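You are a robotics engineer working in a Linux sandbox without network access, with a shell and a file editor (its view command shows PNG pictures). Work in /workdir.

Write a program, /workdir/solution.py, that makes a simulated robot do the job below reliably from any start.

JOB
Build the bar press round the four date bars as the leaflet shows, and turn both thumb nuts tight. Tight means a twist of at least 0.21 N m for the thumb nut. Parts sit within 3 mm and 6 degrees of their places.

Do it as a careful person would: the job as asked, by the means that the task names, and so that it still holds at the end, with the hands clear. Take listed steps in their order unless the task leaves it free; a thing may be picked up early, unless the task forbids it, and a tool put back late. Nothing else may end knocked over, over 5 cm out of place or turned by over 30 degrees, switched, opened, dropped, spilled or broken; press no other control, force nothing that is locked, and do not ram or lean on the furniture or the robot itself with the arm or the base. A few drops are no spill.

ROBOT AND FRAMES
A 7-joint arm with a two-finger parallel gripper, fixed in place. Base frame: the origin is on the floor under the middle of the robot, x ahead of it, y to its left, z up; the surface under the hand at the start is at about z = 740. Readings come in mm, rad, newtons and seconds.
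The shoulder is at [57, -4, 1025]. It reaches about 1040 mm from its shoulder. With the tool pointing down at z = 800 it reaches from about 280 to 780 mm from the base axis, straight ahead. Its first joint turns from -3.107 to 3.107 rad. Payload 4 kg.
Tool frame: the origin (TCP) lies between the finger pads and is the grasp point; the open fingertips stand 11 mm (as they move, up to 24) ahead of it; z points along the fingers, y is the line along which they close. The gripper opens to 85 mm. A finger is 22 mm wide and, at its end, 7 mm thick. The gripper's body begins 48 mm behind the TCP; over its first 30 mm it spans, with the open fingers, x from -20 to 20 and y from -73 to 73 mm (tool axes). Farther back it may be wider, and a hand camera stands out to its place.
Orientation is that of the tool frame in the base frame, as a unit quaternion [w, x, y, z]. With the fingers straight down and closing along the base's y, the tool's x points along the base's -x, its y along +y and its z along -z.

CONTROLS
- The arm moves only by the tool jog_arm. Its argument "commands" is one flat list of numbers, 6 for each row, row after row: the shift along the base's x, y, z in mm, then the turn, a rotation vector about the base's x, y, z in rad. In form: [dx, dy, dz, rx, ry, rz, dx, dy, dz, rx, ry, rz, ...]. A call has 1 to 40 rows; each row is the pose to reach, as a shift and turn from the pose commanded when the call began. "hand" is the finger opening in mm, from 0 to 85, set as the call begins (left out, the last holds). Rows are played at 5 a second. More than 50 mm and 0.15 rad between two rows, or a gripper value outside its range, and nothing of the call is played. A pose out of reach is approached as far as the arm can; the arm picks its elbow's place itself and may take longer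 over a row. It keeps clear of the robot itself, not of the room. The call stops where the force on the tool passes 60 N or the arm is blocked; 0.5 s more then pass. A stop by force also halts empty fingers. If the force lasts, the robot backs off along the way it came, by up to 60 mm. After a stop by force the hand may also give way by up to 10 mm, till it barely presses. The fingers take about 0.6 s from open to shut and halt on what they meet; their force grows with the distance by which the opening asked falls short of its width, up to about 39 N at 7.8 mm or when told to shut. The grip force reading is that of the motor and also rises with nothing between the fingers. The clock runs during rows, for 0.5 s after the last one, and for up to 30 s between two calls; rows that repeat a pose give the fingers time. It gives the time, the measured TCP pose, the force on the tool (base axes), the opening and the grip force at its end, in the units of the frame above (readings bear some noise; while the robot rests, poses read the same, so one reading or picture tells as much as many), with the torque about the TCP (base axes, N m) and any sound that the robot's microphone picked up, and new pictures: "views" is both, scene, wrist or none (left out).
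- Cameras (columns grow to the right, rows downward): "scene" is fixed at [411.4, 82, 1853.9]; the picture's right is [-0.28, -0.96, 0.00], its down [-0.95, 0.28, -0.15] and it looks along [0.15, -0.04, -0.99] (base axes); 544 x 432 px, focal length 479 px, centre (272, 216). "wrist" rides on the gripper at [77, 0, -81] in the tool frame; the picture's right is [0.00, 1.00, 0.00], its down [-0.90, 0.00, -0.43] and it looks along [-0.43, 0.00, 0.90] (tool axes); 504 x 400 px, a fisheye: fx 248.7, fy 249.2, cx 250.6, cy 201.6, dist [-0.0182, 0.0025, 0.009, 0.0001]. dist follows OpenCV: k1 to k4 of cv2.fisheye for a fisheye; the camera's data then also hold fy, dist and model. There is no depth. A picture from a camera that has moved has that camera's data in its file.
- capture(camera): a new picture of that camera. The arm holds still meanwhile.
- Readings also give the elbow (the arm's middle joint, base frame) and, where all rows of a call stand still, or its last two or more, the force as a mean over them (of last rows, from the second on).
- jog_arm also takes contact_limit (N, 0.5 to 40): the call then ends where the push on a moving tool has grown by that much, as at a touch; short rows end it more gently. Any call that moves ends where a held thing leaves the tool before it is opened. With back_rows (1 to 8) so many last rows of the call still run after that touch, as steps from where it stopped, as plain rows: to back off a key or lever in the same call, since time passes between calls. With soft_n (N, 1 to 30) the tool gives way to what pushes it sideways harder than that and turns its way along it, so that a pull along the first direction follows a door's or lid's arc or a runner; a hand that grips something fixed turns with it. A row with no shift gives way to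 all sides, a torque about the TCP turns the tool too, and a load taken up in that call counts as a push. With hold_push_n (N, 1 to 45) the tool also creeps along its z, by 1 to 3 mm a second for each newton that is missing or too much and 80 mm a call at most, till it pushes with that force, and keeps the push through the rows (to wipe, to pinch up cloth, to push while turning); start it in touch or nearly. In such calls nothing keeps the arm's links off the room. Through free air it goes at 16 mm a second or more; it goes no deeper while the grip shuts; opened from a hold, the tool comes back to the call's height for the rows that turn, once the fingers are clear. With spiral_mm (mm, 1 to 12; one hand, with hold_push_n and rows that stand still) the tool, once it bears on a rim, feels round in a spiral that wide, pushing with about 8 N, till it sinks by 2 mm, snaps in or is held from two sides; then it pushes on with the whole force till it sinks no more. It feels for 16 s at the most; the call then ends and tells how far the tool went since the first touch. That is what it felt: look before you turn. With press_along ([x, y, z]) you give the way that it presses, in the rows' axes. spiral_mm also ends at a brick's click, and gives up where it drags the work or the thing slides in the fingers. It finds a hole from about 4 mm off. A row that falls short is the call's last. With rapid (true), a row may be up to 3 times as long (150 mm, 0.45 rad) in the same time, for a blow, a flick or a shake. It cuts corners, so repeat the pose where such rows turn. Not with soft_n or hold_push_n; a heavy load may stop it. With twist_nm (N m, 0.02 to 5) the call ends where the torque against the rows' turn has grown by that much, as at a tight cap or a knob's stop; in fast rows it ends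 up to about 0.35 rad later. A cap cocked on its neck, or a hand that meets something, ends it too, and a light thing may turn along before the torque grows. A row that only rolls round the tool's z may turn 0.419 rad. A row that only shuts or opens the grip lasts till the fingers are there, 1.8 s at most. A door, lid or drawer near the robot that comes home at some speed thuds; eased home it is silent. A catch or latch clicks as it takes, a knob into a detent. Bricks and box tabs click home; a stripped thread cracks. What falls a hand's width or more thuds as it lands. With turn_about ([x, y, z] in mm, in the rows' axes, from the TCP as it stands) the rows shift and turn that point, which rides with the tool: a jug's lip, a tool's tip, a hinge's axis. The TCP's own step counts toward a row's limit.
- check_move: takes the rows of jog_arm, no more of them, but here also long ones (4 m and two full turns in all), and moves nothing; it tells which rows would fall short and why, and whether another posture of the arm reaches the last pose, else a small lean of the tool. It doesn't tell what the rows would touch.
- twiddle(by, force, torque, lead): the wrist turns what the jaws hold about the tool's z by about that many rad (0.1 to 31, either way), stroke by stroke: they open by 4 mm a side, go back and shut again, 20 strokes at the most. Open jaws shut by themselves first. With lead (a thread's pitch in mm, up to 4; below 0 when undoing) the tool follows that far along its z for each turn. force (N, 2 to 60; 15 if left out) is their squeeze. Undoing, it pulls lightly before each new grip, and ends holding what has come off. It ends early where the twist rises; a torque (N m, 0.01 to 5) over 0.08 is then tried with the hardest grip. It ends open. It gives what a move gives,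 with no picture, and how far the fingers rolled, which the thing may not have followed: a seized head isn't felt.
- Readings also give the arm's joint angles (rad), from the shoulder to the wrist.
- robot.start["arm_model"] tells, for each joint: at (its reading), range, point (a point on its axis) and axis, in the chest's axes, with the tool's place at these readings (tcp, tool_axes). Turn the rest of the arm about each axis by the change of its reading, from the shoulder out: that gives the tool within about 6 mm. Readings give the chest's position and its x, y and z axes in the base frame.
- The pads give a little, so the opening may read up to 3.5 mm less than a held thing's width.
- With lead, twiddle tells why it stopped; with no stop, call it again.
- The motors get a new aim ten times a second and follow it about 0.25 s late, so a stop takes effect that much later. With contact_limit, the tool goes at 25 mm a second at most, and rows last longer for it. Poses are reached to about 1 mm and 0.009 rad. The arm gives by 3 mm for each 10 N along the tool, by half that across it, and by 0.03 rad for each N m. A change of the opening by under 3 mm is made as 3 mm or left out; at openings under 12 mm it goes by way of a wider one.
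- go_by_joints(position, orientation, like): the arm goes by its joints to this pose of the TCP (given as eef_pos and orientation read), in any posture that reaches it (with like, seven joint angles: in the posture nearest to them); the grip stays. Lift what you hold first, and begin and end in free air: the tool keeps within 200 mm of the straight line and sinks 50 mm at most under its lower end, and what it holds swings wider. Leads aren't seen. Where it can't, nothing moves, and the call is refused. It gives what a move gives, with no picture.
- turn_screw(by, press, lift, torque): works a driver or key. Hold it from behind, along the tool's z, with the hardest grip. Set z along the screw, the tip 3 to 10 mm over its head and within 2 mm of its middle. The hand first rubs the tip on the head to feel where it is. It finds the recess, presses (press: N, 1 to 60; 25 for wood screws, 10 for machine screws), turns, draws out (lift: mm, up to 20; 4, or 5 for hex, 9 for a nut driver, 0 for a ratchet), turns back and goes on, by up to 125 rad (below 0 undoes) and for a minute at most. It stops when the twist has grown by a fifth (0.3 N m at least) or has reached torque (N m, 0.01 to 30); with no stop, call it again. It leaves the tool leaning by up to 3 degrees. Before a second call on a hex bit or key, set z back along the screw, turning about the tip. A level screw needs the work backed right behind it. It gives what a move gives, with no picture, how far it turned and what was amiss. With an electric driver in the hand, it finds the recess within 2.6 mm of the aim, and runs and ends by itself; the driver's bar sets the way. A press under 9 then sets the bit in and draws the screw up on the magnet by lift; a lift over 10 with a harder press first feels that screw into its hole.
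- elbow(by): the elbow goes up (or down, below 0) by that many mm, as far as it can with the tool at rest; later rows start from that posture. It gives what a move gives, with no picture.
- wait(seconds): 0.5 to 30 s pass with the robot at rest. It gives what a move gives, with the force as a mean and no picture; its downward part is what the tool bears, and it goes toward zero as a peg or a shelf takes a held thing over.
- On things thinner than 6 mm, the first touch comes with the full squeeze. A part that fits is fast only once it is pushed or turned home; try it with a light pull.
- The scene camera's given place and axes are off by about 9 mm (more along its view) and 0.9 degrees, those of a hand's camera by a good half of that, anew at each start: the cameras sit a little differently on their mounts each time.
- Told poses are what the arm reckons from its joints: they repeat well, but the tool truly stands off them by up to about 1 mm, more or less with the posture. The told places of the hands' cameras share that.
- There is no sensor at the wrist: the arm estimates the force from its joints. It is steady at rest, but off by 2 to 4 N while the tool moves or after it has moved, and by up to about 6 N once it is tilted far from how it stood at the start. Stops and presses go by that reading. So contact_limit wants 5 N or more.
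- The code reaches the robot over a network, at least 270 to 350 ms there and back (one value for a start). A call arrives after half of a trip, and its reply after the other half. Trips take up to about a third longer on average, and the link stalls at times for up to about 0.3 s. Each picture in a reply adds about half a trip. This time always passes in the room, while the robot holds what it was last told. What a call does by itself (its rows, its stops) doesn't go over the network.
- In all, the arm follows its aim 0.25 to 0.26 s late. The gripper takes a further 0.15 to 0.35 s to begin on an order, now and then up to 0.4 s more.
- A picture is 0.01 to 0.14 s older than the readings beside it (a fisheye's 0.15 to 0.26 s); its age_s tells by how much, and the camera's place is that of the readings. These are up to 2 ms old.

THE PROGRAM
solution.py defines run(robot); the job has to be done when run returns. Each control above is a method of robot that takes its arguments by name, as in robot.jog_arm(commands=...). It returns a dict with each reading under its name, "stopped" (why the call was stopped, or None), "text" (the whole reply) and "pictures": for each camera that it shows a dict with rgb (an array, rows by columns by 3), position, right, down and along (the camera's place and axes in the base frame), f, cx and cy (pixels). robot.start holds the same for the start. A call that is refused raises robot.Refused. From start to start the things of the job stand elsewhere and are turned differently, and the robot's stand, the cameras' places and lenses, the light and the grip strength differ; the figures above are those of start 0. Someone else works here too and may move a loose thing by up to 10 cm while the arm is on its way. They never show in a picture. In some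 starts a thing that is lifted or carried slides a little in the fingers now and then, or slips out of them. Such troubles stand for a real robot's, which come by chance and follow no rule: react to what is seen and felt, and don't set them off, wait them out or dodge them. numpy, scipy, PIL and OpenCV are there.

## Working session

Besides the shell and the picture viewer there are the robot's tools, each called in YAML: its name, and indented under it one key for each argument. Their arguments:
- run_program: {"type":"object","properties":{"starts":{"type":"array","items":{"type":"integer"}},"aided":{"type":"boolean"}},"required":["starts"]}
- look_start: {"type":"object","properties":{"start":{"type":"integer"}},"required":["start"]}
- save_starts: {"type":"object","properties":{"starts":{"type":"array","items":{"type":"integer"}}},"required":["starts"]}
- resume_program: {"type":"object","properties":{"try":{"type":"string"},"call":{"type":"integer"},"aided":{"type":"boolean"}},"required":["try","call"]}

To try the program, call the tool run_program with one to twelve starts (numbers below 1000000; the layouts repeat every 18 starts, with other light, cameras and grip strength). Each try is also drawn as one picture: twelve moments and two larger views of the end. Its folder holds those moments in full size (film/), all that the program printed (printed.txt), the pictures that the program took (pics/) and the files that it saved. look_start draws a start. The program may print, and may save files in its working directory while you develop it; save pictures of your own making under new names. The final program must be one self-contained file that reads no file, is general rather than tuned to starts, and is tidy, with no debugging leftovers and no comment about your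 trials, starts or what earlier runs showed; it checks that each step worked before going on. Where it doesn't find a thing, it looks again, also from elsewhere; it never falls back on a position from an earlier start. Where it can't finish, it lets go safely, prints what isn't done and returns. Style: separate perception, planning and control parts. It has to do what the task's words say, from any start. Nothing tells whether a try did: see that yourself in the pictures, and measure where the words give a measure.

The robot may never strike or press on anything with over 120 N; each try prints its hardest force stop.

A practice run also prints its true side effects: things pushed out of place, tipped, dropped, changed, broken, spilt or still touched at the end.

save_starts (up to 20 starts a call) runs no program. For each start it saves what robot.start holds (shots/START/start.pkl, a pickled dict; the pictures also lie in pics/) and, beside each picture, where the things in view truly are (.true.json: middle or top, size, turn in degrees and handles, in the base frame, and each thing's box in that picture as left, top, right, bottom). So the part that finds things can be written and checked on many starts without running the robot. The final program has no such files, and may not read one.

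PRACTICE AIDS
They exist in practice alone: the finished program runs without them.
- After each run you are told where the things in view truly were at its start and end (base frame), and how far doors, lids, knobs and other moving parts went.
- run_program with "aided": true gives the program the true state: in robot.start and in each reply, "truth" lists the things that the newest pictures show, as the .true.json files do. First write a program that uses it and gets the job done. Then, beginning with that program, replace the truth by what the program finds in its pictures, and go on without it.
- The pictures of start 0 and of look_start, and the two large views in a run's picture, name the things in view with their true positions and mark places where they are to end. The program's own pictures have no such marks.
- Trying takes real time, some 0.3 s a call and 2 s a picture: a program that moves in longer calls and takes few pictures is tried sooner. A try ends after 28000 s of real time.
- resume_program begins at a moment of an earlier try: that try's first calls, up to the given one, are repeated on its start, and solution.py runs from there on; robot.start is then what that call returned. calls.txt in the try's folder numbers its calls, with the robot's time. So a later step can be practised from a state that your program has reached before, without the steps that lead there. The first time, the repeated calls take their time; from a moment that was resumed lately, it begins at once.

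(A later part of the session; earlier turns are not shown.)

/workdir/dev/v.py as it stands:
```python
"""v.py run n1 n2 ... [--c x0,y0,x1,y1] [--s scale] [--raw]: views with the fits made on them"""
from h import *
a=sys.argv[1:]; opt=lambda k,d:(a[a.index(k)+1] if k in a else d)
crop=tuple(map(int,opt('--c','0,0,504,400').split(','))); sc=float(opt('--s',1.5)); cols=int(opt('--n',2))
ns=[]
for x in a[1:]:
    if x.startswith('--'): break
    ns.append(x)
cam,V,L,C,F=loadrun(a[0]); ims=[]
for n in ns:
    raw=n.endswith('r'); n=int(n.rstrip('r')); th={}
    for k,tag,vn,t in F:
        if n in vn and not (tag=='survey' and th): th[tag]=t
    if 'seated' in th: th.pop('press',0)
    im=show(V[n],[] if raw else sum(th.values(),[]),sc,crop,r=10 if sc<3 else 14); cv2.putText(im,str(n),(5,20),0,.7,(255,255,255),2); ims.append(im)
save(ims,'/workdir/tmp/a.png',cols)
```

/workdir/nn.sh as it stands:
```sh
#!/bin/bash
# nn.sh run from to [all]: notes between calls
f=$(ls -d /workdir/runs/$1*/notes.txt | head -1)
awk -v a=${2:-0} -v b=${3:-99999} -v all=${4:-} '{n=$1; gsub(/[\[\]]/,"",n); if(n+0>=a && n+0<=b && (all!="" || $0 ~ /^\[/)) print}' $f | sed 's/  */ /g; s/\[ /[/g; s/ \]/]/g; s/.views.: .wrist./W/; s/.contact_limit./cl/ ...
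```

run_program:
  starts: [100,101,102,103,104,105,106,107,108,109,110,111]

```text
start 100: the program ran to its end; ended at 1656 s after 508 calls; force stops 0; side effects: none; picture: runs/024_start100/film.png
truly, at the start (base frame, mm): press base middle [646.0, 128.0, 791.0], turned 3.0 degrees; grooved wall middle [741.0, 370.0, 762.0], turned -90.0 degrees; grooved wall middle [788.0, 370.0, 762.0], turned 90.0 degrees; parting plate middle [658.0, 458.0, 764.0], turned -90.0 degrees; parting plate middle [658.0, 414.0, 764.0], turned -90.0 degrees; parting plate middle [658.0, 370.0, 764.0], turned -90.0 degrees; parting plate middle [658.0, 326.0, 764.0], turned -90.0 degrees; parting plate middle [658.0, 282.0, 764.0], turned -90.0 degrees; date bar middle [545.0, 454.0, 758.0], turned -90.0 degrees; pressing block middle [548.0, -133.0, 765.0], turned -90.0 degrees; date bar middle [545.0, 398.0, 758.0], turned -90.0 degrees; pressing block middle [531.0, -225.0, 765.0], turned -2.0 degrees; date bar middle [529.0, 522.0, 753.0], turned -87.0 degrees; pressing block middle [540.0, -344.0, 765.0], turned 179.0 degrees; date bar middle [545.0, 286.0, 758.0], turned -90.0 degrees; pressing block middle [597.0, -322.0, 765.0], turned 18.0 degrees
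truly, at the end (base frame, mm): press base middle [639.0, 127.0, 791.0], turned 3.0 degrees; grooved wall middle [637.0, 176.0, 765.0], turned -177.0 degrees; grooved wall middle [642.0, 79.0, 765.0], turned 3.0 degrees; parting plate middle [569.0, 124.0, 767.0], turned 3.0 degrees; parting plate middle [710.0, 131.0, 767.0], turned 3.0 degrees; parting plate middle [675.0, 129.0, 767.0], turned 3.0 degrees; parting plate middle [640.0, 127.0, 767.0], turned 3.0 degrees; parting plate middle [605.0, 125.0, 767.0], turned 3.0 degrees; pressing block middle [586.0, 125.0, 788.0], turned 3.0 degrees; pressing block middle [658.0, 129.0, 788.0], turned -177.0 degrees; pressing block middle [691.0, 131.0, 788.0], turned 3.0 degrees; pressing block middle [622.0, 127.0, 788.0], turned -178.0 degrees; press bridge middle [639.0, 128.0, 812.0], turned -177.0 degrees; spacer collar middle [747.0, 133.0, 825.0], turned -153.0 degrees; spacer collar middle [532.0, 122.0, 825.0], turned 51.0 degrees; thumb nut middle [747.0, 133.0, 840.0], turned -170.0 degrees
The press is built and both nuts are tight.
calls 509 pics 191 robot s 1655.6 real 1982 cpu 72

start 101: the program ran to its end; ended at 1615 s after 481 calls; force stops 0; side effects: none; picture: runs/024_start101/film.png
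truly, at the start (base frame, mm): press base middle [563.0, 161.0, 791.0], turned -27.0 degrees; grooved wall middle [691.0, 420.0, 762.0], turned -90.0 degrees; grooved wall middle [738.0, 420.0, 762.0], turned 90.0 degrees; parting plate middle [608.0, 508.0, 764.0], turned -90.0 degrees; parting plate middle [608.0, 464.0, 764.0], turned -90.0 degrees; parting plate middle [608.0, 420.0, 764.0], turned -90.0 degrees; parting plate middle [608.0, 376.0, 764.0], turned -90.0 degrees; parting plate middle [608.0, 332.0, 764.0], turned -90.0 degrees; date bar middle [526.0, 542.0, 758.0], turned 12.0 degrees; pressing block middle [442.0, -98.0, 765.0], turned -69.0 degrees; date bar middle [495.0, 448.0, 758.0], turned -90.0 degrees; pressing block middle [501.0, -149.0, 765.0], turned -84.0 degrees; date bar middle [495.0, 392.0, 758.0], turned -90.0 degrees; pressing block middle [462.0, -223.0, 765.0], turned -69.0 degrees; date bar middle [495.0, 336.0, 758.0], turned -90.0 degrees; pressing block middle [484.0, -299.0, 765.0], turned 93.0 degrees
truly, at the end (base frame, mm): press base middle [563.0, 161.0, 791.0], turned -27.0 degrees; grooved wall middle [585.0, 205.0, 765.0], turned 153.0 degrees; grooved wall middle [542.0, 118.0, 765.0], turned -27.0 degrees; parting plate middle [501.0, 194.0, 767.0], turned -27.0 degrees; parting plate middle [627.0, 130.0, 767.0], turned -27.0 degrees; parting plate middle [595.0, 146.0, 767.0], turned -26.0 degrees; parting plate middle [564.0, 162.0, 767.0], turned -26.0 degrees; parting plate middle [533.0, 178.0, 767.0], turned -26.0 degrees; pressing block middle [516.0, 185.0, 788.0], turned -26.0 degrees; pressing block middle [579.0, 155.0, 788.0], turned -26.0 degrees; pressing block middle [548.0, 170.0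, 788.0], turned -27.0 degrees; pressing block middle [611.0, 138.0, 788.0], turned 154.0 degrees; press bridge middle [563.0, 161.0, 812.0], turned -27.0 degrees; spacer collar middle [660.0, 114.0, 825.0], turned 99.0 degrees; spacer collar middle [467.0, 209.0, 826.0], turned 152.0 degrees; thumb nut middle [660.0, 113.0, 840.0], turned 103.0 degrees
the arm was stopped on its way: stopped in row 15: the held thing left the tool; the commanded pose is now the measured one; looking again
The press is built and both nuts are tight.
calls 482 pics 197 robot s 1615.0 real 1951 cpu 104

start 102: the program ran to its end; ended at 1721 s after 514 calls; force stops 0; side effects: none; picture: runs/024_start102/film.png
truly, at the start (base frame, mm): press base middle [524.0, 113.0, 791.0], turned 161.0 degrees; grooved wall middle [641.0, 420.0, 762.0], turned -90.0 degrees; grooved wall middle [688.0, 420.0, 762.0], turned 90.0 degrees; parting plate middle [558.0, 508.0, 764.0], turned -90.0 degrees; parting plate middle [558.0, 464.0, 764.0], turned -90.0 degrees; parting plate middle [558.0, 420.0, 764.0], turned -90.0 degrees; parting plate middle [558.0, 376.0, 764.0], turned -90.0 degrees; parting plate middle [558.0, 332.0, 764.0], turned -90.0 degrees; date bar middle [445.0, 504.0, 758.0], turned -90.0 degrees; pressing block middle [433.0, -100.0, 765.0], turned -78.0 degrees; date bar middle [445.0, 448.0, 758.0], turned -90.0 degrees; pressing block middle [445.0, -156.0, 765.0], turned -78.0 degrees; date bar middle [631.0, 564.0, 754.0], turned 97.0 degrees; pressing block middle [457.0, -213.0, 765.0], turned -78.0 degrees; date bar middle [440.0, 391.0, 758.0], turned -109.0 degrees; pressing block middle [497.0, -290.0, 765.0], turned 24.0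 degrees
truly, at the end (base frame, mm): press base middle [524.0, 114.0, 791.0], turned 162.0 degrees; grooved wall middle [539.0, 160.0, 765.0], turned 162.0 degrees; grooved wall middle [509.0, 68.0, 765.0], turned -18.0 degrees; parting plate middle [591.0, 92.0, 767.0], turned -18.0 degrees; parting plate middle [458.0, 137.0, 767.0], turned -18.0 degrees; parting plate middle [558.0, 103.0, 767.0], turned -18.0 degrees; parting plate middle [525.0, 114.0, 767.0], turned -18.0 degrees; parting plate middle [491.0, 125.0, 767.0], turned -18.0 degrees; pressing block middle [474.0, 130.0, 788.0], turned -18.0 degrees; pressing block middle [508.0, 119.0, 788.0], turned -18.0 degrees; pressing block middle [575.0, 98.0, 788.0], turned -18.0 degrees; pressing block middle [542.0, 109.0, 788.0], turned 162.0 degrees; press bridge middle [525.0, 113.0, 812.0], turned -18.0 degrees; spacer collar middle [422.0, 147.0, 825.0], turned -36.0 degrees; spacer collar middle [626.0, 80.0, 825.0], turned -62.0 degrees; thumb nut middle [626.0, 80.0, 840.0], turned 63.0 degrees
The press is built and both nuts are tight.
calls 515 pics 198 robot s 1721.2 real 2040 cpu 73

start 103: the program ran to its end; ended at 1918 s after 582 calls; force stops 0; side effects: none; picture: runs/024_start103/film.png
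truly, at the start (base frame, mm): press base middle [572.0, 36.0, 791.0], turned -18.0 degrees; grooved wall middle [691.0, 320.0, 762.0], turned -90.0 degrees; grooved wall middle [738.0, 320.0, 762.0], turned 90.0 degrees; parting plate middle [608.0, 408.0, 764.0], turned -90.0 degrees; parting plate middle [608.0, 364.0, 764.0], turned -90.0 degrees; parting plate middle [608.0, 320.0, 764.0], turned -90.0 degrees; parting plate middle [608.0, 276.0, 764.0], turned -90.0 degrees; parting plate middle [608.0, 232.0, 764.0], turned -90.0 degrees; date bar middle [514.0, 450.0, 757.0], turned -153.0 degrees; pressing block middle [498.0, -183.0, 765.0], turned -90.0 degrees; date bar middle [495.0, 348.0, 758.0], turned -90.0 degrees; pressing block middle [610.0, -383.0, 765.0], turned -77.0 degrees; date bar middle [495.0, 292.0, 758.0], turned -90.0 degrees; pressing block middle [450.0, -252.0, 765.0], turned -53.0 degrees; date bar middle [495.0, 236.0, 758.0], turned -90.0 degrees; pressing block middle [483.0, -400.0, 764.0], turned 138.0 degrees
truly, at the end (base frame, mm): press base middle [573.0, 36.0, 791.0], turned -19.0 degrees; grooved wall middle [588.0, 82.0, 765.0], turned 161.0 degrees; grooved wall middle [557.0, -10.0, 765.0], turned -19.0 degrees; parting plate middle [639.0, 14.0, 767.0], turned -19.0 degrees; parting plate middle [507.0, 59.0, 767.0], turned 162.0 degrees; parting plate middle [606.0, 25.0, 767.0], turned -19.0 degrees; parting plate middle [573.0, 36.0, 767.0], turned -18.0 degrees; parting plate middle [539.0, 47.0, 767.0], turned -19.0 degrees; pressing block middle [555.0, 42.0, 788.0], turned -19.0 degrees; pressing block middle [624.0, 20.0, 788.0], turned -19.0 degrees; pressing block middle [523.0, 54.0, 788.0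], turned -18.0 degrees; pressing block middle [589.0, 32.0, 788.0], turned 162.0 degrees; press bridge middle [573.0, 37.0, 812.0], turned 162.0 degrees; spacer collar middle [675.0, 2.0, 825.0], turned -114.0 degrees; spacer collar middle [471.0, 71.0, 825.0], turned -149.0 degrees; thumb nut middle [470.0, 70.0, 840.0], turned 179.0 degrees
the plate isn't held as it should be (opening 0.0 mm); looking again
the plate doesn't go in; looking again
The press is built and both nuts are tight.
calls 583 pics 238 robot s 1918.0 real 2249 cpu 125

start 104: the program ran to its end; ended at 1827 s after 541 calls; force stops 0; side effects: none; picture: runs/024_start104/film.png
truly, at the start (base frame, mm): press base middle [639.0, 89.0, 791.0], turned 165.0 degrees; grooved wall middle [691.0, 420.0, 762.0], turned -90.0 degrees; grooved wall middle [738.0, 420.0, 762.0], turned 90.0 degrees; parting plate middle [608.0, 508.0, 764.0], turned -90.0 degrees; parting plate middle [608.0, 464.0, 764.0], turned -90.0 degrees; parting plate middle [608.0, 420.0, 764.0], turned -90.0 degrees; parting plate middle [608.0, 376.0, 764.0], turned -90.0 degrees; parting plate middle [608.0, 332.0, 764.0], turned -90.0 degrees; date bar middle [495.0, 504.0, 758.0], turned -90.0 degrees; pressing block middle [507.0, -100.0, 765.0], turned -92.0 degrees; date bar middle [495.0, 448.0, 758.0], turned -90.0 degrees; pressing block middle [505.0, -158.0, 765.0], turned -92.0 degrees; date bar middle [495.0, 392.0, 758.0], turned -90.0 degrees; pressing block middle [536.0, -224.0, 765.0], turned 94.0 degrees; date bar middle [495.0, 336.0, 758.0], turned -90.0 degrees; pressing block middle [500.0, -301.0, 765.0], turned 74.0 degrees
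truly, at the end (base frame, mm): press base middle [641.0, 94.0, 791.0], turned 167.0 degrees; grooved wall middle [652.0, 142.0, 765.0], turned 167.0 degrees; grooved wall middle [631.0, 48.0, 765.0], turned -12.0 degrees; parting plate middle [710.0, 80.0, 767.0], turned -13.0 degrees; parting plate middle [573.0, 109.0, 767.0], turned -12.0 degrees; parting plate middle [676.0, 88.0, 767.0], turned -12.0 degrees; parting plate middle [641.0, 94.0, 767.0], turned -12.0 degrees; parting plate middle [607.0, 102.0, 767.0], turned -13.0 degrees; pressing block middle [624.0, 99.0, 788.0], turned -12.0 degrees; pressing block middle [589.0, 106.0, 788.0], turned -12.0 degrees; pressing block middle [693.0, 84.0, 788.0], turned 167.0 degrees; pressing block middle [659.0, 92.0, 788.0], turned 168.0 degrees; press bridge middle [641.0, 95.0, 812.0], turned -12.0 degrees; spacer collar middle [746.0, 71.0, 826.0], turned 159.0 degrees; spacer collar middle [535.0, 118.0, 825.0], turned 120.0 degrees; thumb nut middle [746.0, 71.0, 840.0], turned 95.0 degrees
the plate isn't held as it should be (opening 0.0 mm); looking again
the plate isn't held as it should be (opening 0.0 mm); looking again
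the arm was stopped on its way: stopped in row 5: the held thing left the tool; the commanded pose is now the measured one; looking again
the nut doesn't sit in its place; looking again
The press is built and both nuts are tight.
calls 542 pics 237 robot s 1826.5 real 2187 cpu 160

start 105: the program ran to its end; ended at 1558 s after 480 calls; force stops 0; side effects: none; picture: runs/024_start105/film.png
truly, at the start (base frame, mm): press base middle [540.0, -62.0, 791.0], turned 111.0 degrees; grooved wall middle [641.0, 220.0, 762.0], turned -90.0 degrees; grooved wall middle [688.0, 220.0, 762.0], turned 90.0 degrees; parting plate middle [558.0, 308.0, 764.0], turned -90.0 degrees; parting plate middle [558.0, 264.0, 764.0], turned -90.0 degrees; parting plate middle [558.0, 220.0, 764.0], turned -90.0 degrees; parting plate middle [558.0, 176.0, 764.0], turned -90.0 degrees; parting plate middle [558.0, 132.0, 764.0], turned -90.0 degrees; date bar middle [620.0, 367.0, 754.0], turned -68.0 degrees; pressing block middle [418.0, -530.0, 761.0], turned 62.0 degrees; date bar middle [427.0, 276.0, 758.0], turned 169.0 degrees; pressing block middle [409.0, -332.0, 765.0], turned -121.0 degrees; date bar middle [445.0, 192.0, 758.0], turned -90.0 degrees; pressing block middle [417.0, -407.0, 765.0], turned -90.0 degrees; date bar middle [445.0, 136.0, 758.0], turned -90.0 degrees; pressing block middle [449.0, -465.0, 765.0], turned -90.0 degrees
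truly, at the end (base frame, mm): press base middle [540.0, -62.0, 791.0], turned 110.0 degrees; grooved wall middle [586.0, -46.0, 765.0], turned 110.0 degrees; grooved wall middle [495.0, -80.0, 765.0], turned -69.0 degrees; parting plate middle [565.0, -128.0, 767.0], turned -69.0 degrees; parting plate middle [516.0, 3.0, 767.0], turned -69.0 degrees; parting plate middle [553.0, -95.0, 767.0], turned -69.0 degrees; parting plate middle [541.0, -63.0, 767.0], turned -69.0 degrees; parting plate middle [529.0, -29.0, 767.0], turned -70.0 degrees; pressing block middle [547.0, -79.0, 788.0], turned 111.0 degrees; pressing block middle [523.0, -13.0, 788.0], turned -69.0 degrees; pressing block middle [534.0, -45.0, 788.0], turned -70.0 degrees; pressing block middle [560.0, -113.0, 788.0], turned -69.0 degrees; press bridge middle [540.0, -62.0, 812.0], turned -69.0 degrees; spacer collar middle [578.0, -164.0, 826.0], turned 26.0 degrees; thumb nut middle [503.0, 39.0, 840.0], turned -8.0 degrees; thumb nut middle [578.0, -164.0, 840.0], turned -84.0 degrees
the bar was moved; looking again
The press is built and both nuts are tight.
calls 481 pics 195 robot s 1557.8 real 1869 cpu 90

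start 106: the program ran to its end; ended at 1686 s after 504 calls; force stops 0; side effects: none; picture: runs/024_start106/film.png
truly, at the start (base frame, mm): press base middle [597.0, 8.0, 791.0], turned -124.0 degrees; grooved wall middle [737.0, 325.0, 762.0], turned -89.0 degrees; grooved wall middle [784.0, 326.0, 762.0], turned 91.0 degrees; parting plate middle [652.0, 411.0, 764.0], turned -89.0 degrees; parting plate middle [653.0, 367.0, 764.0], turned -89.0 degrees; parting plate middle [654.0, 323.0, 764.0], turned -89.0 degrees; parting plate middle [655.0, 279.0, 764.0], turned -89.0 degrees; parting plate middle [656.0, 235.0, 764.0], turned -89.0 degrees; date bar middle [533.0, 419.0, 758.0], turned 34.0 degrees; pressing block middle [539.0, -193.0, 765.0], turned -90.0 degrees; date bar middle [540.0, 349.0, 758.0], turned -89.0 degrees; pressing block middle [539.0, -251.0, 765.0], turned -90.0 degrees; date bar middle [542.0, 293.0, 758.0], turned -89.0 degrees; pressing block middle [539.0, -309.0, 765.0], turned -90.0 degrees; date bar middle [543.0, 237.0, 758.0], turned -89.0 degrees; pressing block middle [517.0, -400.0, 765.0], turned 144.0 degrees
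truly, at the end (base frame, mm): press base middle [597.0, 8.0, 791.0], turned -124.0 degrees; grooved wall middle [557.0, 36.0, 765.0], turned -124.0 degrees; grooved wall middle [637.0, -19.0, 765.0], turned 56.0 degrees; parting plate middle [637.0, 66.0, 767.0], turned -124.0 degrees; parting plate middle [558.0, -50.0, 767.0], turned -124.0 degrees; parting plate middle [617.0, 37.0, 767.0], turned -124.0 degrees; parting plate middle [598.0, 8.0, 767.0], turned -124.0 degrees; parting plate middle [577.0, -20.0, 767.0], turned -124.0 degrees; pressing block middle [588.0, -7.0, 788.0], turned -124.0 degrees; pressing block middle [568.0, -36.0, 788.0], turned -124.0 degrees; pressing block middle [606.0, 23.0, 788.0], turned -124.0 degrees; pressing block middle [628.0, 52.0, 788.0], turned -124.0 degrees; press bridge middle [597.0, 8.0, 812.0], turned 56.0 degrees; spacer collar middle [537.0, -81.0, 825.0], turned -84.0 degrees; spacer collar middle [658.0, 98.0, 825.0], turned -29.0 degrees; thumb nut middle [657.0, 98.0, 840.0], turned -28.0 degrees
the fingers didn't get round the wall; looking again
the arm was stopped on its way: stopped in row 6: the held thing left the tool; the commanded pose is now the measured one; looking again
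The press is built and both nuts are tight.
calls 505 pics 210 robot s 1685.9 real 2043 cpu 129

start 107: the program ran to its end; ended at 1601 s after 472 calls; force stops 0; side effects: none; picture: runs/024_start107/film.png
truly, at the start (base frame, mm): press base middle [585.0, 67.0, 791.0], turned 46.0 degrees; grooved wall middle [691.0, 370.0, 762.0], turned -90.0 degrees; grooved wall middle [738.0, 370.0, 762.0], turned 90.0 degrees; parting plate middle [608.0, 458.0, 764.0], turned -90.0 degrees; parting plate middle [608.0, 414.0, 764.0], turned -90.0 degrees; parting plate middle [608.0, 370.0, 764.0], turned -90.0 degrees; parting plate middle [608.0, 326.0, 764.0], turned -90.0 degrees; parting plate middle [608.0, 282.0, 764.0], turned -90.0 degrees; date bar middle [495.0, 454.0, 758.0], turned -90.0 degrees; pressing block middle [498.0, -133.0, 765.0], turned -90.0 degrees; date bar middle [546.0, 509.0, 755.0], turned 75.0 degrees; pressing block middle [498.0, -191.0, 765.0], turned -90.0 degrees; date bar middle [489.0, 371.0, 758.0], turned -24.0 degrees; pressing block middle [498.0, -249.0, 765.0], turned -90.0 degrees; date bar middle [495.0, 286.0, 758.0], turned -90.0 degrees; pressing block middle [497.0, -342.0, 765.0], turned 159.0 degrees
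truly, at the end (base frame, mm): press base middle [585.0, 68.0, 791.0], turned 46.0 degrees; grooved wall middle [550.0, 101.0, 765.0], turned -134.0 degrees; grooved wall middle [619.0, 34.0, 765.0], turned 46.0 degrees; parting plate middle [634.0, 118.0, 767.0], turned -134.0 degrees; parting plate middle [536.0, 16.0, 767.0], turned -134.0 degrees; parting plate middle [609.0, 92.0, 767.0], turned -134.0 degrees; parting plate middle [585.0, 67.0, 767.0], turned -134.0 degrees; parting plate middle [561.0, 41.0, 767.0], turned -134.0 degrees; pressing block middle [548.0, 28.0, 788.0], turned -134.0 degrees; pressing block middle [572.0, 53.0, 788.0], turned -134.0 degrees; pressing block middle [597.0, 79.0, 788.0], turned -134.0 degrees; pressing block middle [622.0, 105.0, 788.0], turned -134.0 degrees; press bridge middle [585.0, 68.0, 812.0], turned 46.0 degrees; spacer collar middle [658.0, 146.0, 825.0], turned -164.0 degrees; thumb nut middle [659.0, 146.0, 839.0], turned 9.0 degrees; thumb nut middle [510.0, -11.0, 840.0], turned 106.0 degrees
The press is built and both nuts are tight.
calls 473 pics 187 robot s 1601.0 real 1898 cpu 64

start 108: the program ran to its end; ended at 1605 s after 482 calls; force stops 0; side effects: none; picture: runs/024_start108/film.png
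truly, at the start (base frame, mm): press base middle [671.0, 44.0, 791.0], turned 167.0 degrees; grooved wall middle [741.0, 320.0, 762.0], turned -90.0 degrees; grooved wall middle [788.0, 320.0, 762.0], turned 90.0 degrees; parting plate middle [658.0, 408.0, 764.0], turned -90.0 degrees; parting plate middle [658.0, 364.0, 764.0], turned -90.0 degrees; parting plate middle [658.0, 320.0, 764.0], turned -90.0 degrees; parting plate middle [658.0, 276.0, 764.0], turned -90.0 degrees; parting plate middle [658.0, 232.0, 764.0], turned -90.0 degrees; date bar middle [548.0, 443.0, 758.0], turned -55.0 degrees; pressing block middle [537.0, -181.0, 765.0], turned -86.0 degrees; date bar middle [545.0, 348.0, 758.0], turned -90.0 degrees; pressing block middle [541.0, -239.0, 765.0], turned -86.0 degrees; date bar middle [545.0, 292.0, 758.0], turned -90.0 degrees; pressing block middle [491.0, -286.0, 765.0], turned -87.0 degrees; date bar middle [545.0, 236.0, 758.0], turned -90.0 degrees; pressing block middle [578.0, -401.0, 763.0], turned 109.0 degrees
truly, at the end (base frame, mm): press base middle [654.0, 46.0, 791.0], turned 168.0 degrees; grooved wall middle [664.0, 93.0, 765.0], turned 168.0 degrees; grooved wall middle [644.0, -1.0, 765.0], turned -11.0 degrees; parting plate middle [723.0, 33.0, 767.0], turned -12.0 degrees; parting plate middle [585.0, 60.0, 767.0], turned -12.0 degrees; parting plate middle [688.0, 40.0, 767.0], turned -12.0 degrees; parting plate middle [654.0, 46.0, 767.0], turned -12.0 degrees; parting plate middle [619.0, 53.0, 767.0], turned -12.0 degrees; date bar middle [603.0, 56.0, 761.0], turned -12.0 degrees; pressing block middle [601.0, 57.0, 788.0], turned -12.0 degrees; pressing block middle [705.0, 37.0, 788.0], turned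 -12.0 degrees; pressing block middle [672.0, 43.0, 788.0], turned -12.0 degrees; pressing block middle [635.0, 49.0, 788.0], turned 168.0 degrees; press bridge middle [655.0, 45.0, 812.0], turned -12.0 degrees; spacer collar middle [549.0, 68.0, 825.0], turned -57.0 degrees; thumb nut middle [760.0, 24.0, 840.0], turned 59.0 degrees
The press is built and both nuts are tight.
calls 483 pics 186 robot s 1605.3 real 2017 cpu 64

start 109: the program ran to its end; ended at 1803 s after 536 calls; force stops 0; side effects: none; picture: runs/024_start109/film.png
truly, at the start (base frame, mm): press base middle [672.0, 34.0, 791.0], turned -22.0 degrees; grooved wall middle [741.0, 370.0, 762.0], turned -90.0 degrees; grooved wall middle [788.0, 370.0, 762.0], turned 90.0 degrees; parting plate middle [658.0, 458.0, 764.0], turned -90.0 degrees; parting plate middle [658.0, 414.0, 764.0], turned -90.0 degrees; parting plate middle [658.0, 370.0, 764.0], turned -90.0 degrees; parting plate middle [658.0, 326.0, 764.0], turned -90.0 degrees; parting plate middle [658.0, 282.0, 764.0], turned -90.0 degrees; date bar middle [531.0, 518.0, 755.0], turned 122.0 degrees; pressing block middle [548.0, -133.0, 765.0], turned -90.0 degrees; date bar middle [545.0, 398.0, 758.0], turned -90.0 degrees; pressing block middle [548.0, -191.0, 765.0], turned -90.0 degrees; date bar middle [562.0, 308.0, 758.0], turned 156.0 degrees; pressing block middle [548.0, -249.0, 765.0], turned -90.0 degrees; date bar middle [706.0, 505.0, 755.0], turned -81.0 degrees; pressing block middle [510.0, -331.0, 765.0], turned 52.0 degrees
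truly, at the end (base frame, mm): press base middle [660.0, 36.0, 791.0], turned -20.0 degrees; grooved wall middle [677.0, 81.0, 765.0], turned 160.0 degrees; grooved wall middle [644.0, -9.0, 765.0], turned -20.0 degrees; parting plate middle [595.0, 60.0, 767.0], turned -20.0 degrees; parting plate middle [727.0, 12.0, 767.0], turned -20.0 degrees; parting plate middle [660.0, 36.0, 767.0], turned -20.0 degrees; parting plate middle [694.0, 24.0, 767.0], turned -20.0 degrees; parting plate middle [627.0, 48.0, 767.0], turned -20.0 degrees; pressing block middle [611.0, 55.0, 788.0], turned -20.0 degrees; pressing block middle [678.0, 29.0, 788.0], turned -20.0 degrees; pressing block middle [645.0, 43.0, 788.0], turned -20.0 degrees; pressing block middle [711.0, 18.0, 788.0], turned 160.0 degrees; press bridge middle [661.0, 36.0, 812.0], turned -20.0 degrees; spacer collar middle [559.0, 73.0, 825.0], turned -137.0 degrees; spacer collar middle [762.0, -1.0, 825.0], turned -77.0 degrees; thumb nut middle [761.0, -1.0, 840.0], turned 90.0 degrees
the bar was moved; looking again
the block isn't held as it should be (opening 0.0 mm); looking again
The press is built and both nuts are tight.
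calls 537 pics 215 robot s 1802.7 real 2180 cpu 124

start 110: the program ran to its end; ended at 2426 s after 682 calls; force stops 0; side effects: none; picture: runs/024_start110/film.png
truly, at the start (base frame, mm): press base middle [468.0, 94.0, 791.0], turned -150.0 degrees; grooved wall middle [591.0, 370.0, 762.0], turned -90.0 degrees; grooved wall middle [638.0, 370.0, 762.0], turned 90.0 degrees; parting plate middle [508.0, 458.0, 764.0], turned -90.0 degrees; parting plate middle [508.0, 414.0, 764.0], turned -90.0 degrees; parting plate middle [508.0, 370.0, 764.0], turned -90.0 degrees; parting plate middle [508.0, 326.0, 764.0], turned -90.0 degrees; parting plate middle [508.0, 282.0, 764.0], turned -90.0 degrees; date bar middle [410.0, 422.0, 758.0], turned -89.0 degrees; pressing block middle [398.0, -133.0, 765.0], turned -90.0 degrees; date bar middle [471.0, 520.0, 750.0], turned 103.0 degrees; pressing block middle [398.0, -191.0, 765.0], turned -90.0 degrees; date bar middle [395.0, 342.0, 758.0], turned -90.0 degrees; pressing block middle [420.0, -246.0, 765.0], turned 89.0 degrees; date bar middle [395.0, 286.0, 758.0], turned -90.0 degrees; pressing block middle [385.0, -340.0, 765.0], turned -177.0 degrees
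truly, at the end (base frame, mm): press base middle [468.0, 94.0, 791.0], turned -151.0 degrees; grooved wall middle [445.0, 136.0, 765.0], turned -151.0 degrees; grooved wall middle [492.0, 52.0, 765.0], turned 29.0 degrees; parting plate middle [530.0, 128.0, 767.0], turned -151.0 degrees; parting plate middle [407.0, 60.0, 767.0], turned -151.0 degrees; parting plate middle [499.0, 111.0, 767.0], turned -151.0 degrees; parting plate middle [468.0, 93.0, 767.0], turned -151.0 degrees; parting plate middle [438.0, 77.0, 767.0], turned -151.0 degrees; pressing block middle [422.0, 68.0, 788.0], turned -151.0 degrees; pressing block middle [453.0, 85.0, 788.0], turned -151.0 degrees; pressing block middle [482.0, 102.0, 788.0], turned 29.0 degrees; pressing block middle [514.0, 120.0, 788.0], turned -151.0 degrees; press bridge middle [468.0, 93.0, 812.0], turned 29.0 degrees; thumb nut middle [373.0, 41.0, 840.0], turned -137.0 degrees; thumb nut middle [562.0, 147.0, 840.0], turned -71.0 degrees; block board middle [498.0, -220.0, 744.0], turned -90.0 degrees
the beam isn't held as it should be (opening 0.0 mm); looking again
the beam isn't held as it should be (opening 0.0 mm); looking again
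the arm was stopped on its way: stopped in row 10: the held thing left the tool; the commanded pose is now the measured one; looking again
the nut isn't held as it should be (opening 0.0 mm); looking again
the nut isn't held as it should be (opening 0.0 mm); looking again
Not finished: the fingers slip on the nuts before the twist asked for is felt. The nuts aren't known to be tight. Not built in: nothing.
calls 683 pics 294 robot s 2425.8 real 3005 cpu 250

start 111: the program ran to its end; ended at 1616 s after 480 calls; force stops 0; side effects: none; picture: runs/024_start111/film.png
truly, at the start (base frame, mm): press base middle [471.0, 87.0, 791.0], turned -54.0 degrees; grooved wall middle [598.0, 350.0, 762.0], turned -94.0 degrees; grooved wall middle [638.0, 370.0, 762.0], turned 90.0 degrees; parting plate middle [508.0, 458.0, 764.0], turned -90.0 degrees; parting plate middle [508.0, 414.0, 764.0], turned -90.0 degrees; parting plate middle [508.0, 370.0, 764.0], turned -90.0 degrees; parting plate middle [508.0, 326.0, 764.0], turned -90.0 degrees; parting plate middle [508.0, 282.0, 764.0], turned -90.0 degrees; date bar middle [406.0, 436.0, 758.0], turned 97.0 degrees; pressing block middle [394.0, -164.0, 765.0], turned -86.0 degrees; date bar middle [437.0, 517.0, 750.0], turned 89.0 degrees; pressing block middle [361.0, -230.0, 765.0], turned 108.0 degrees; date bar middle [395.0, 342.0, 758.0], turned -90.0 degrees; pressing block middle [402.0, -280.0, 765.0], turned -86.0 degrees; date bar middle [395.0, 286.0, 758.0], turned -90.0 degrees; pressing block middle [406.0, -338.0, 765.0], turned -86.0 degrees
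truly, at the end (base frame, mm): press base middle [471.0, 87.0, 791.0], turned -54.0 degrees; grooved wall middle [511.0, 115.0, 765.0], turned 126.0 degrees; grooved wall middle [432.0, 59.0, 765.0], turned -54.0 degrees; parting plate middle [512.0, 30.0, 767.0], turned -54.0 degrees; parting plate middle [430.0, 145.0, 767.0], turned -54.0 degrees; parting plate middle [492.0, 59.0, 767.0], turned -55.0 degrees; parting plate middle [472.0, 87.0, 767.0], turned -55.0 degrees; parting plate middle [452.0, 116.0, 767.0], turned -55.0 degrees; date bar middle [442.0, 130.0, 761.0], turned 126.0 degrees; pressing block middle [442.0, 130.0, 788.0], turned -55.0 degrees; pressing block middle [462.0, 101.0, 788.0], turned 125.0 degrees; pressing block middle [482.0, 74.0, 788.0], turned -55.0 degrees; pressing block middle [503.0, 45.0, 788.0], turned -54.0 degrees; press bridge middle [472.0, 87.0, 812.0], turned -54.0 degrees; spacer collar middle [535.0, 0.0, 825.0], turned 153.0 degrees; spacer collar middle [409.0, 175.0, 826.0], turned -33.0 degrees
the spacer was moved; looking again
The press is built and both nuts are tight.
calls 481 pics 196 robot s 1615.7 real 1988 cpu 87
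```

```bash
cd /workdir; ls runs | tail -13; W=330 ./nn.sh 024_start110 | grep -n "TROUBLE\|=====\|PUT\|fallen\|SEATED nut\|run down" | tail -70 | cut -c1-250
```

```text
023_start89
024_start100
024_start101
024_start102
024_start103
024_start104
024_start105
024_start106
024_start107
024_start108
024_start109
024_start110
024_start111
3:[16] ===== wall
16:[35] ===== wall
29:[54] ===== plate
42:[72] ===== plate
55:[90] ===== plate
68:[108] ===== plate
81:[126] ===== plate
94:[144] ===== bar
108:[171] ===== bar
122:[198] ===== bar
136:[225] ===== bar
150:[254] ===== block
172:[273] ===== block
190:[291] ===== block
206:[308] ===== block
220:[325] ===== beam
224:[332] TROUBLE the beam isn't held as it should be (opening 0.0 mm)
226:[343] fallen beam 584.0 -218.6 754.3 y-90.1 t0.1 s0.64 c0.69 ; beam 651.0 -217.2 765.3 y90.7 t109.3 s0.41 c0.29 
228:[343] ===== beam
232:[352] TROUBLE the beam isn't held as it should be (opening 0.0 mm)
234:[362] fallen beam 302.9 -218.5 761.4 y91.5 t116.2 s0.54 c0.35 
236:[362] ===== beam
249:[380] ===== spacer
261:[397] ===== spacer
265:[405] PUT ASIDE
268:[411] ===== spacer
280:[428] ===== nut
292:[444] run down 6.3 0.28 []
294:[450] SEATED nut 561.9 147.4 841.7 y29.6 t0.1 s0.77 off [-0.17 -0.71 2.3] 
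295:[450] ===== nut
299:[460] TROUBLE the arm was stopped on its way: stopped in row 10: the held thing left the tool; the commanded pose is now the measured one
301:[470] fallen nut 393.6 -50.8 747.8 y8.6 t0.0 s0.81 c0.79 ; nut 393.6 -50.8 747.8 y7.0 t0.0 s0.81 c0.79 
303:[470] ===== nut
307:[477] TROUBLE the nut isn't held as it should be (opening 0.0 mm)
309:[488] fallen nut 394.3 -50.7 747.9 y56.8 t0.0 s0.76 c0.75 ; nut 394.4 -50.7 747.9 y57.7 t0.0 s0.76 c0.74 
311:[488] ===== nut
315:[496] TROUBLE the nut isn't held as it should be (opening 0.0 mm)
317:[506] fallen nut 352.8 -78.5 747.4 y-3.5 t180.0 s0.70 c0.69 
319:[506] ===== nut
331:[522] run down 6.3 0.28 [array([107.83, -0.71, 93.3])]
333:[528] SEATED nut 374.5 40.3 834.2 y29.6 t0.1 s0.61 off [0.19 -1.13 -5.42] 
335:[532] run down 0.5 0.28 [array([108.04, -0.49, 93.41]), array([-107.81, -1.13, 85.58])]
337:[537] run down 0.5 0.28 [array([108.04, -0.49, 93.41]), array([-107.86, -0.99, 86.52])]
339:[543] run down 0.5 0.28 [array([108.05, -0.35, 93.22]), array([-107.86, -0.99, 86.52])]
341:[548] run down 0.5 0.28 [array([108.05, -0.35, 93.22]), array([-107.79, -0.84, 87.66])]
343:[554] run down 0.5 0.28 [array([108.02, -0.27, 92.66]), array([-107.79, -0.84, 87.66])]
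345:[559] run down 0.5 0.28 [array([108.02, -0.27, 92.66]), array([-107.72, -0.51, 87.26])]
347:[565] run down 0.5 0.28 [array([107.98, -0.15, 92.4]), array([-107.72, -0.51, 87.26])]
349:[570] run down 0.5 0.28 [array([107.98, -0.15, 92.4]), array([-107.78, -0.19, 87.09])]
351:[576] run down 0.5 0.28 [array([108.15, -0.09, 92.53]), array([-107.78, -0.19, 87.09])]
353:[581] run down 0.5 0.28 [array([108.15, -0.09, 92.53]), array([-107.95, -0.08, 87.03])]
355:[587] run down 0.5 0.28 [array([108.16, -0.02, 92.33]), array([-107.95, -0.08, 87.03])]
357:[592] run down 0.5 0.28 [array([108.16, -0.02, 92.33]), array([-107.73, 0.09, 87.69])]
359:[598] run down 0.5 0.28 [array([108.28, 0.03, 92.71]), array([-107.73, 0.09, 87.69])]
361:[603] run down 0.5 0.28 [array([108.28, 0.03, 92.71]), array([-108. , 0.07, 87.3])]
363:[609] run down 0.5 0.23 [array([108.27, 0.05, 92.72]), array([-108. , 0.07, 87.3])]
365:[614] run down 0.5 0.23 [array([108.27, 0.05, 92.72]), array([-107.92, 0.1 , 87.55])]
367:[620] run down 0.5 0.23 [array([108.19, 0.06, 92.5]), array([-107.92, 0.1 , 87.55])]
369:[625] run down 0.5 0.23 [array([108.19, 0.06, 92.5]), array([-107.62, -0.01, 87.59])]
371:[631] run down 0.5 0.23 [array([108.32, 0.17, 92.91]), array([-107.62, -0.01, 87.59])]
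373:[636] run down 0.5 0.23 [array([108.32, 0.17, 92.91]), array([-107.43, 0.11, 87.67])]
375:[642] run down 0.5 0.23 [array([108.35, 0.13, 92.83]), array([-107.43, 0.11, 87.67])]
377:[647] run down 0.5 0.23 [array([108.35, 0.13, 92.83]), array([-107.46, 0.28, 87.47])]
379:[653] run down 0.5 0.23 [array([108.2 , 0.13, 92.44]), array([-107.46, 0.28, 87.47])]
381:[658] run down 0.5 0.23 [array([108.2 , 0.13, 92.44]), array([-107.47, 0.12, 87.55])]
383:[664] run down 0.5 0.23 [array([108.21, 0.22, 92.36]), array([-107.47, 0.12, 87.55])]
385:[669] run down 0.5 0.23 [array([108.21, 0.22, 92.36]), array([-107.36, 0.22, 88.54])]
387:[675] run down 0.5 0.23 [array([108.29, 0.23, 92.5]), array([-107.36, 0.22, 88.54])]
389:[680] run down 0.5 0.23 [array([108.29, 0.23, 92.5]), array([-107.78, 0.17, 87.51])]
```

View /workdir/runs/024_start110/film.png

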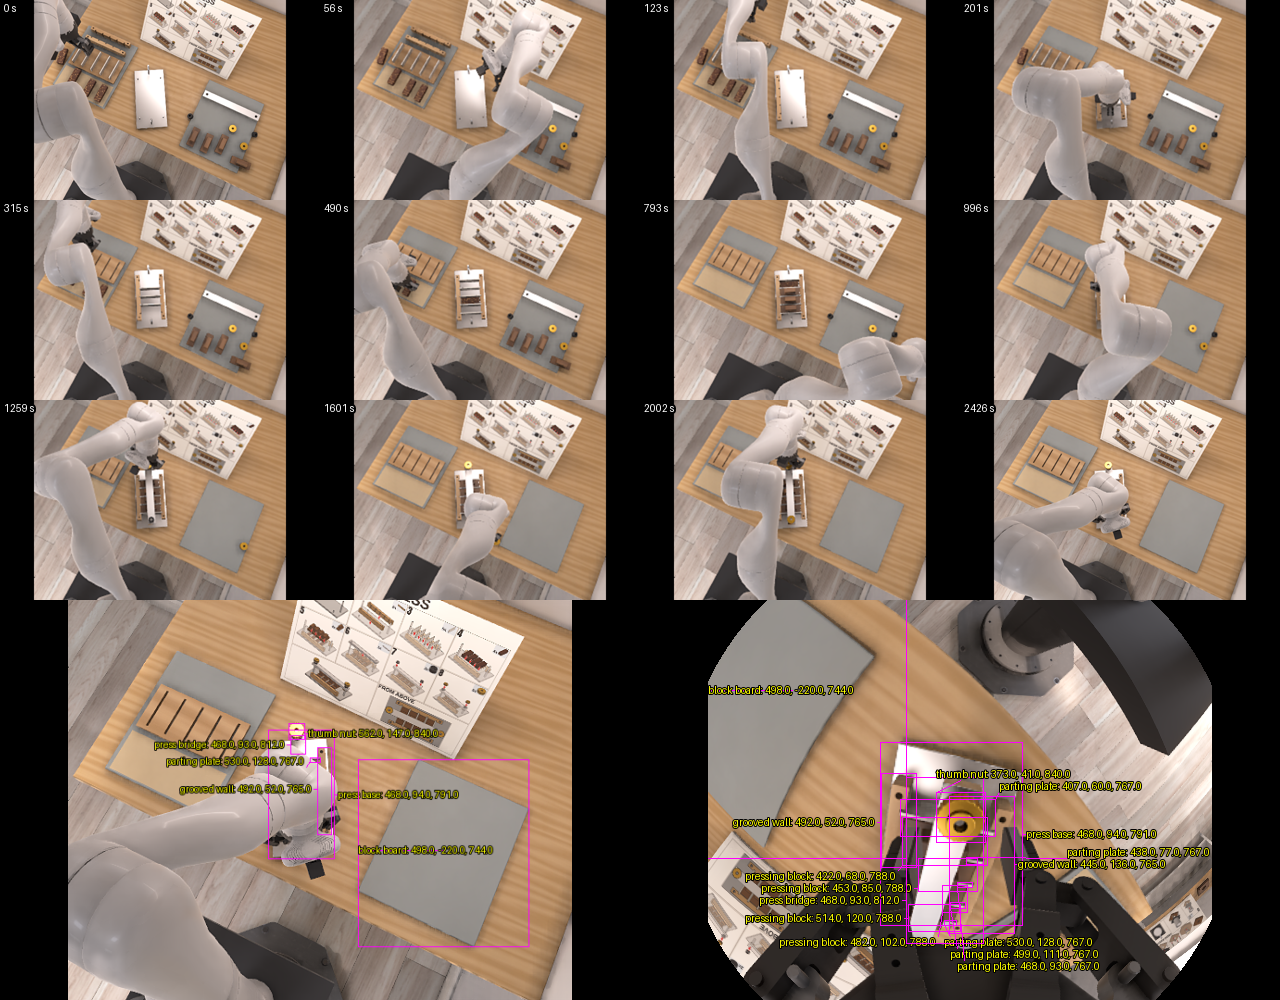

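```bash
cd /workdir; W=250 ./nn.sh 024_start110 506 530 | cut -c1-230; W=420 ./nn.sh 024_start110 674 683 a | grep twi; cd dev; python3 v.py 024_start110 507 508 510 513 --s 1.0
```

```text
[506] press True moved [0.25 -0.2 0.45] base 468.2 94.7 791.4 y29.6 t0.1 s0.65
[506] fallen nut 352.8 -78.5 747.4 y-3.5 t180.0 s0.70 c0.69 
[506] loose 1 [299.42 -492.5] [691. 545.5] mat 498.2 -218.4 743.9 y0.1 t0.0 s0.66; mat 499.2 371.0 743.9 y0.0 t0.0 s0.63; rack 508.1 371.5 752.8 y90.1 t0.0 s0.87; base 468.2 94.7 791.4 y29.6 t0.1 s0.65; wall 445.1 136.6 765.2 y-15
[506] ===== nut
[508] settle nut 353.2 -78.4 743.7 y-1.8 t5.4 s0.70 
[508] plan cost 7.3 open 47 at [-0. 0. 8.7] lean 0.0 tool lean 5.0 29 None 3.1s
[510] settle nut 353.1 -78.6 742.5 y-1.9 t2.9 s0.67 
[515] held nut 375.4 41.0 870.9 y89.5 t0.6 s0.65 d [0.24 -0.07 0.05] [-0.17 -0.03 -0.] 
[515] press True moved [-0.21 -0.37 -0.2] base 468.0 94.3 791.2 y29.6 t0.1 s0.65
[516] held nut 373.3 40.7 862.6 y89.4 t0.3 s0.62 d [0.12 -0.03 0.12] [-0.05 0.11 0.] 
[516] press True moved [0.03 0.26 0.1] base 468.0 94.6 791.3 y29.7 t0.1 s0.65
[518] touch 869.4
[520] held nut 373.8 41.2 862.4 y89.4 t0.3 s0.66 d [0.11 -0.08 0.07] [-0.13 0.15 -0.] 
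[520] press True moved [-0.23 -0.19 -0.22] base 467.8 94.4 791.1 y29.6 t0.1 s0.65
[522] touch 868.0
[522] run down 6.3 0.28 [array([107.83, -0.71, 93.3])]
[528] press True moved [-0.11 0.09 0.68] base 467.7 94.6 791.7 y29.6 t0.1 s0.65
[528] SEATED nut 374.5 40.3 834.2 y29.6 t0.1 s0.61 off [0.19 -1.13 -5.42] 
 676 twi 2406s {'by': 2.5, 'lead': 1.2, 'torque': 0.2, 'force': 60} -> [562.5, 147.2, 861.3] l[-0.23 -0.35] y-179.2 F[-0.1, -0.8, 0.4] g44.8/0.1 q7 -0.225 the twist at the wrist rose to the torque asked for 0.279 TEXT mean force: [0.0, -0.77, 0.34] torque: [0.25, 0.11, 0.14] fingers rolled: 0.279 strokes: 2 stopped: the twist at the wrist rose to the torque asked for
 681 twi 2424s {'by': 2.5, 'lead': 1.2, 'torque': 0.2, 'force': 60} -> [373.4, 41.5, 855.9] l[-0.02 0.36] y43.5 F[0.3, -0.4, -0.7] g44.2/0.0 q7 -2.082 2.513 TEXT mean force: [0.32, -0.55, -0.26] torque: [0.04, 0.21, 0.13] fingers rolled: 2.513 strokes: 2Traceback (most recent call last):
  File "/workdir/dev/v.py", line 15, in <module>
    im=show(V[n],[] if raw else sum(th.values(),[]),sc,crop,r=10 if sc<3 else 14); cv2.putText(im,str(n),(5,20),0,.7,(255,255,255),2); ims.append(im)
            ~^^^
KeyError: 513
```

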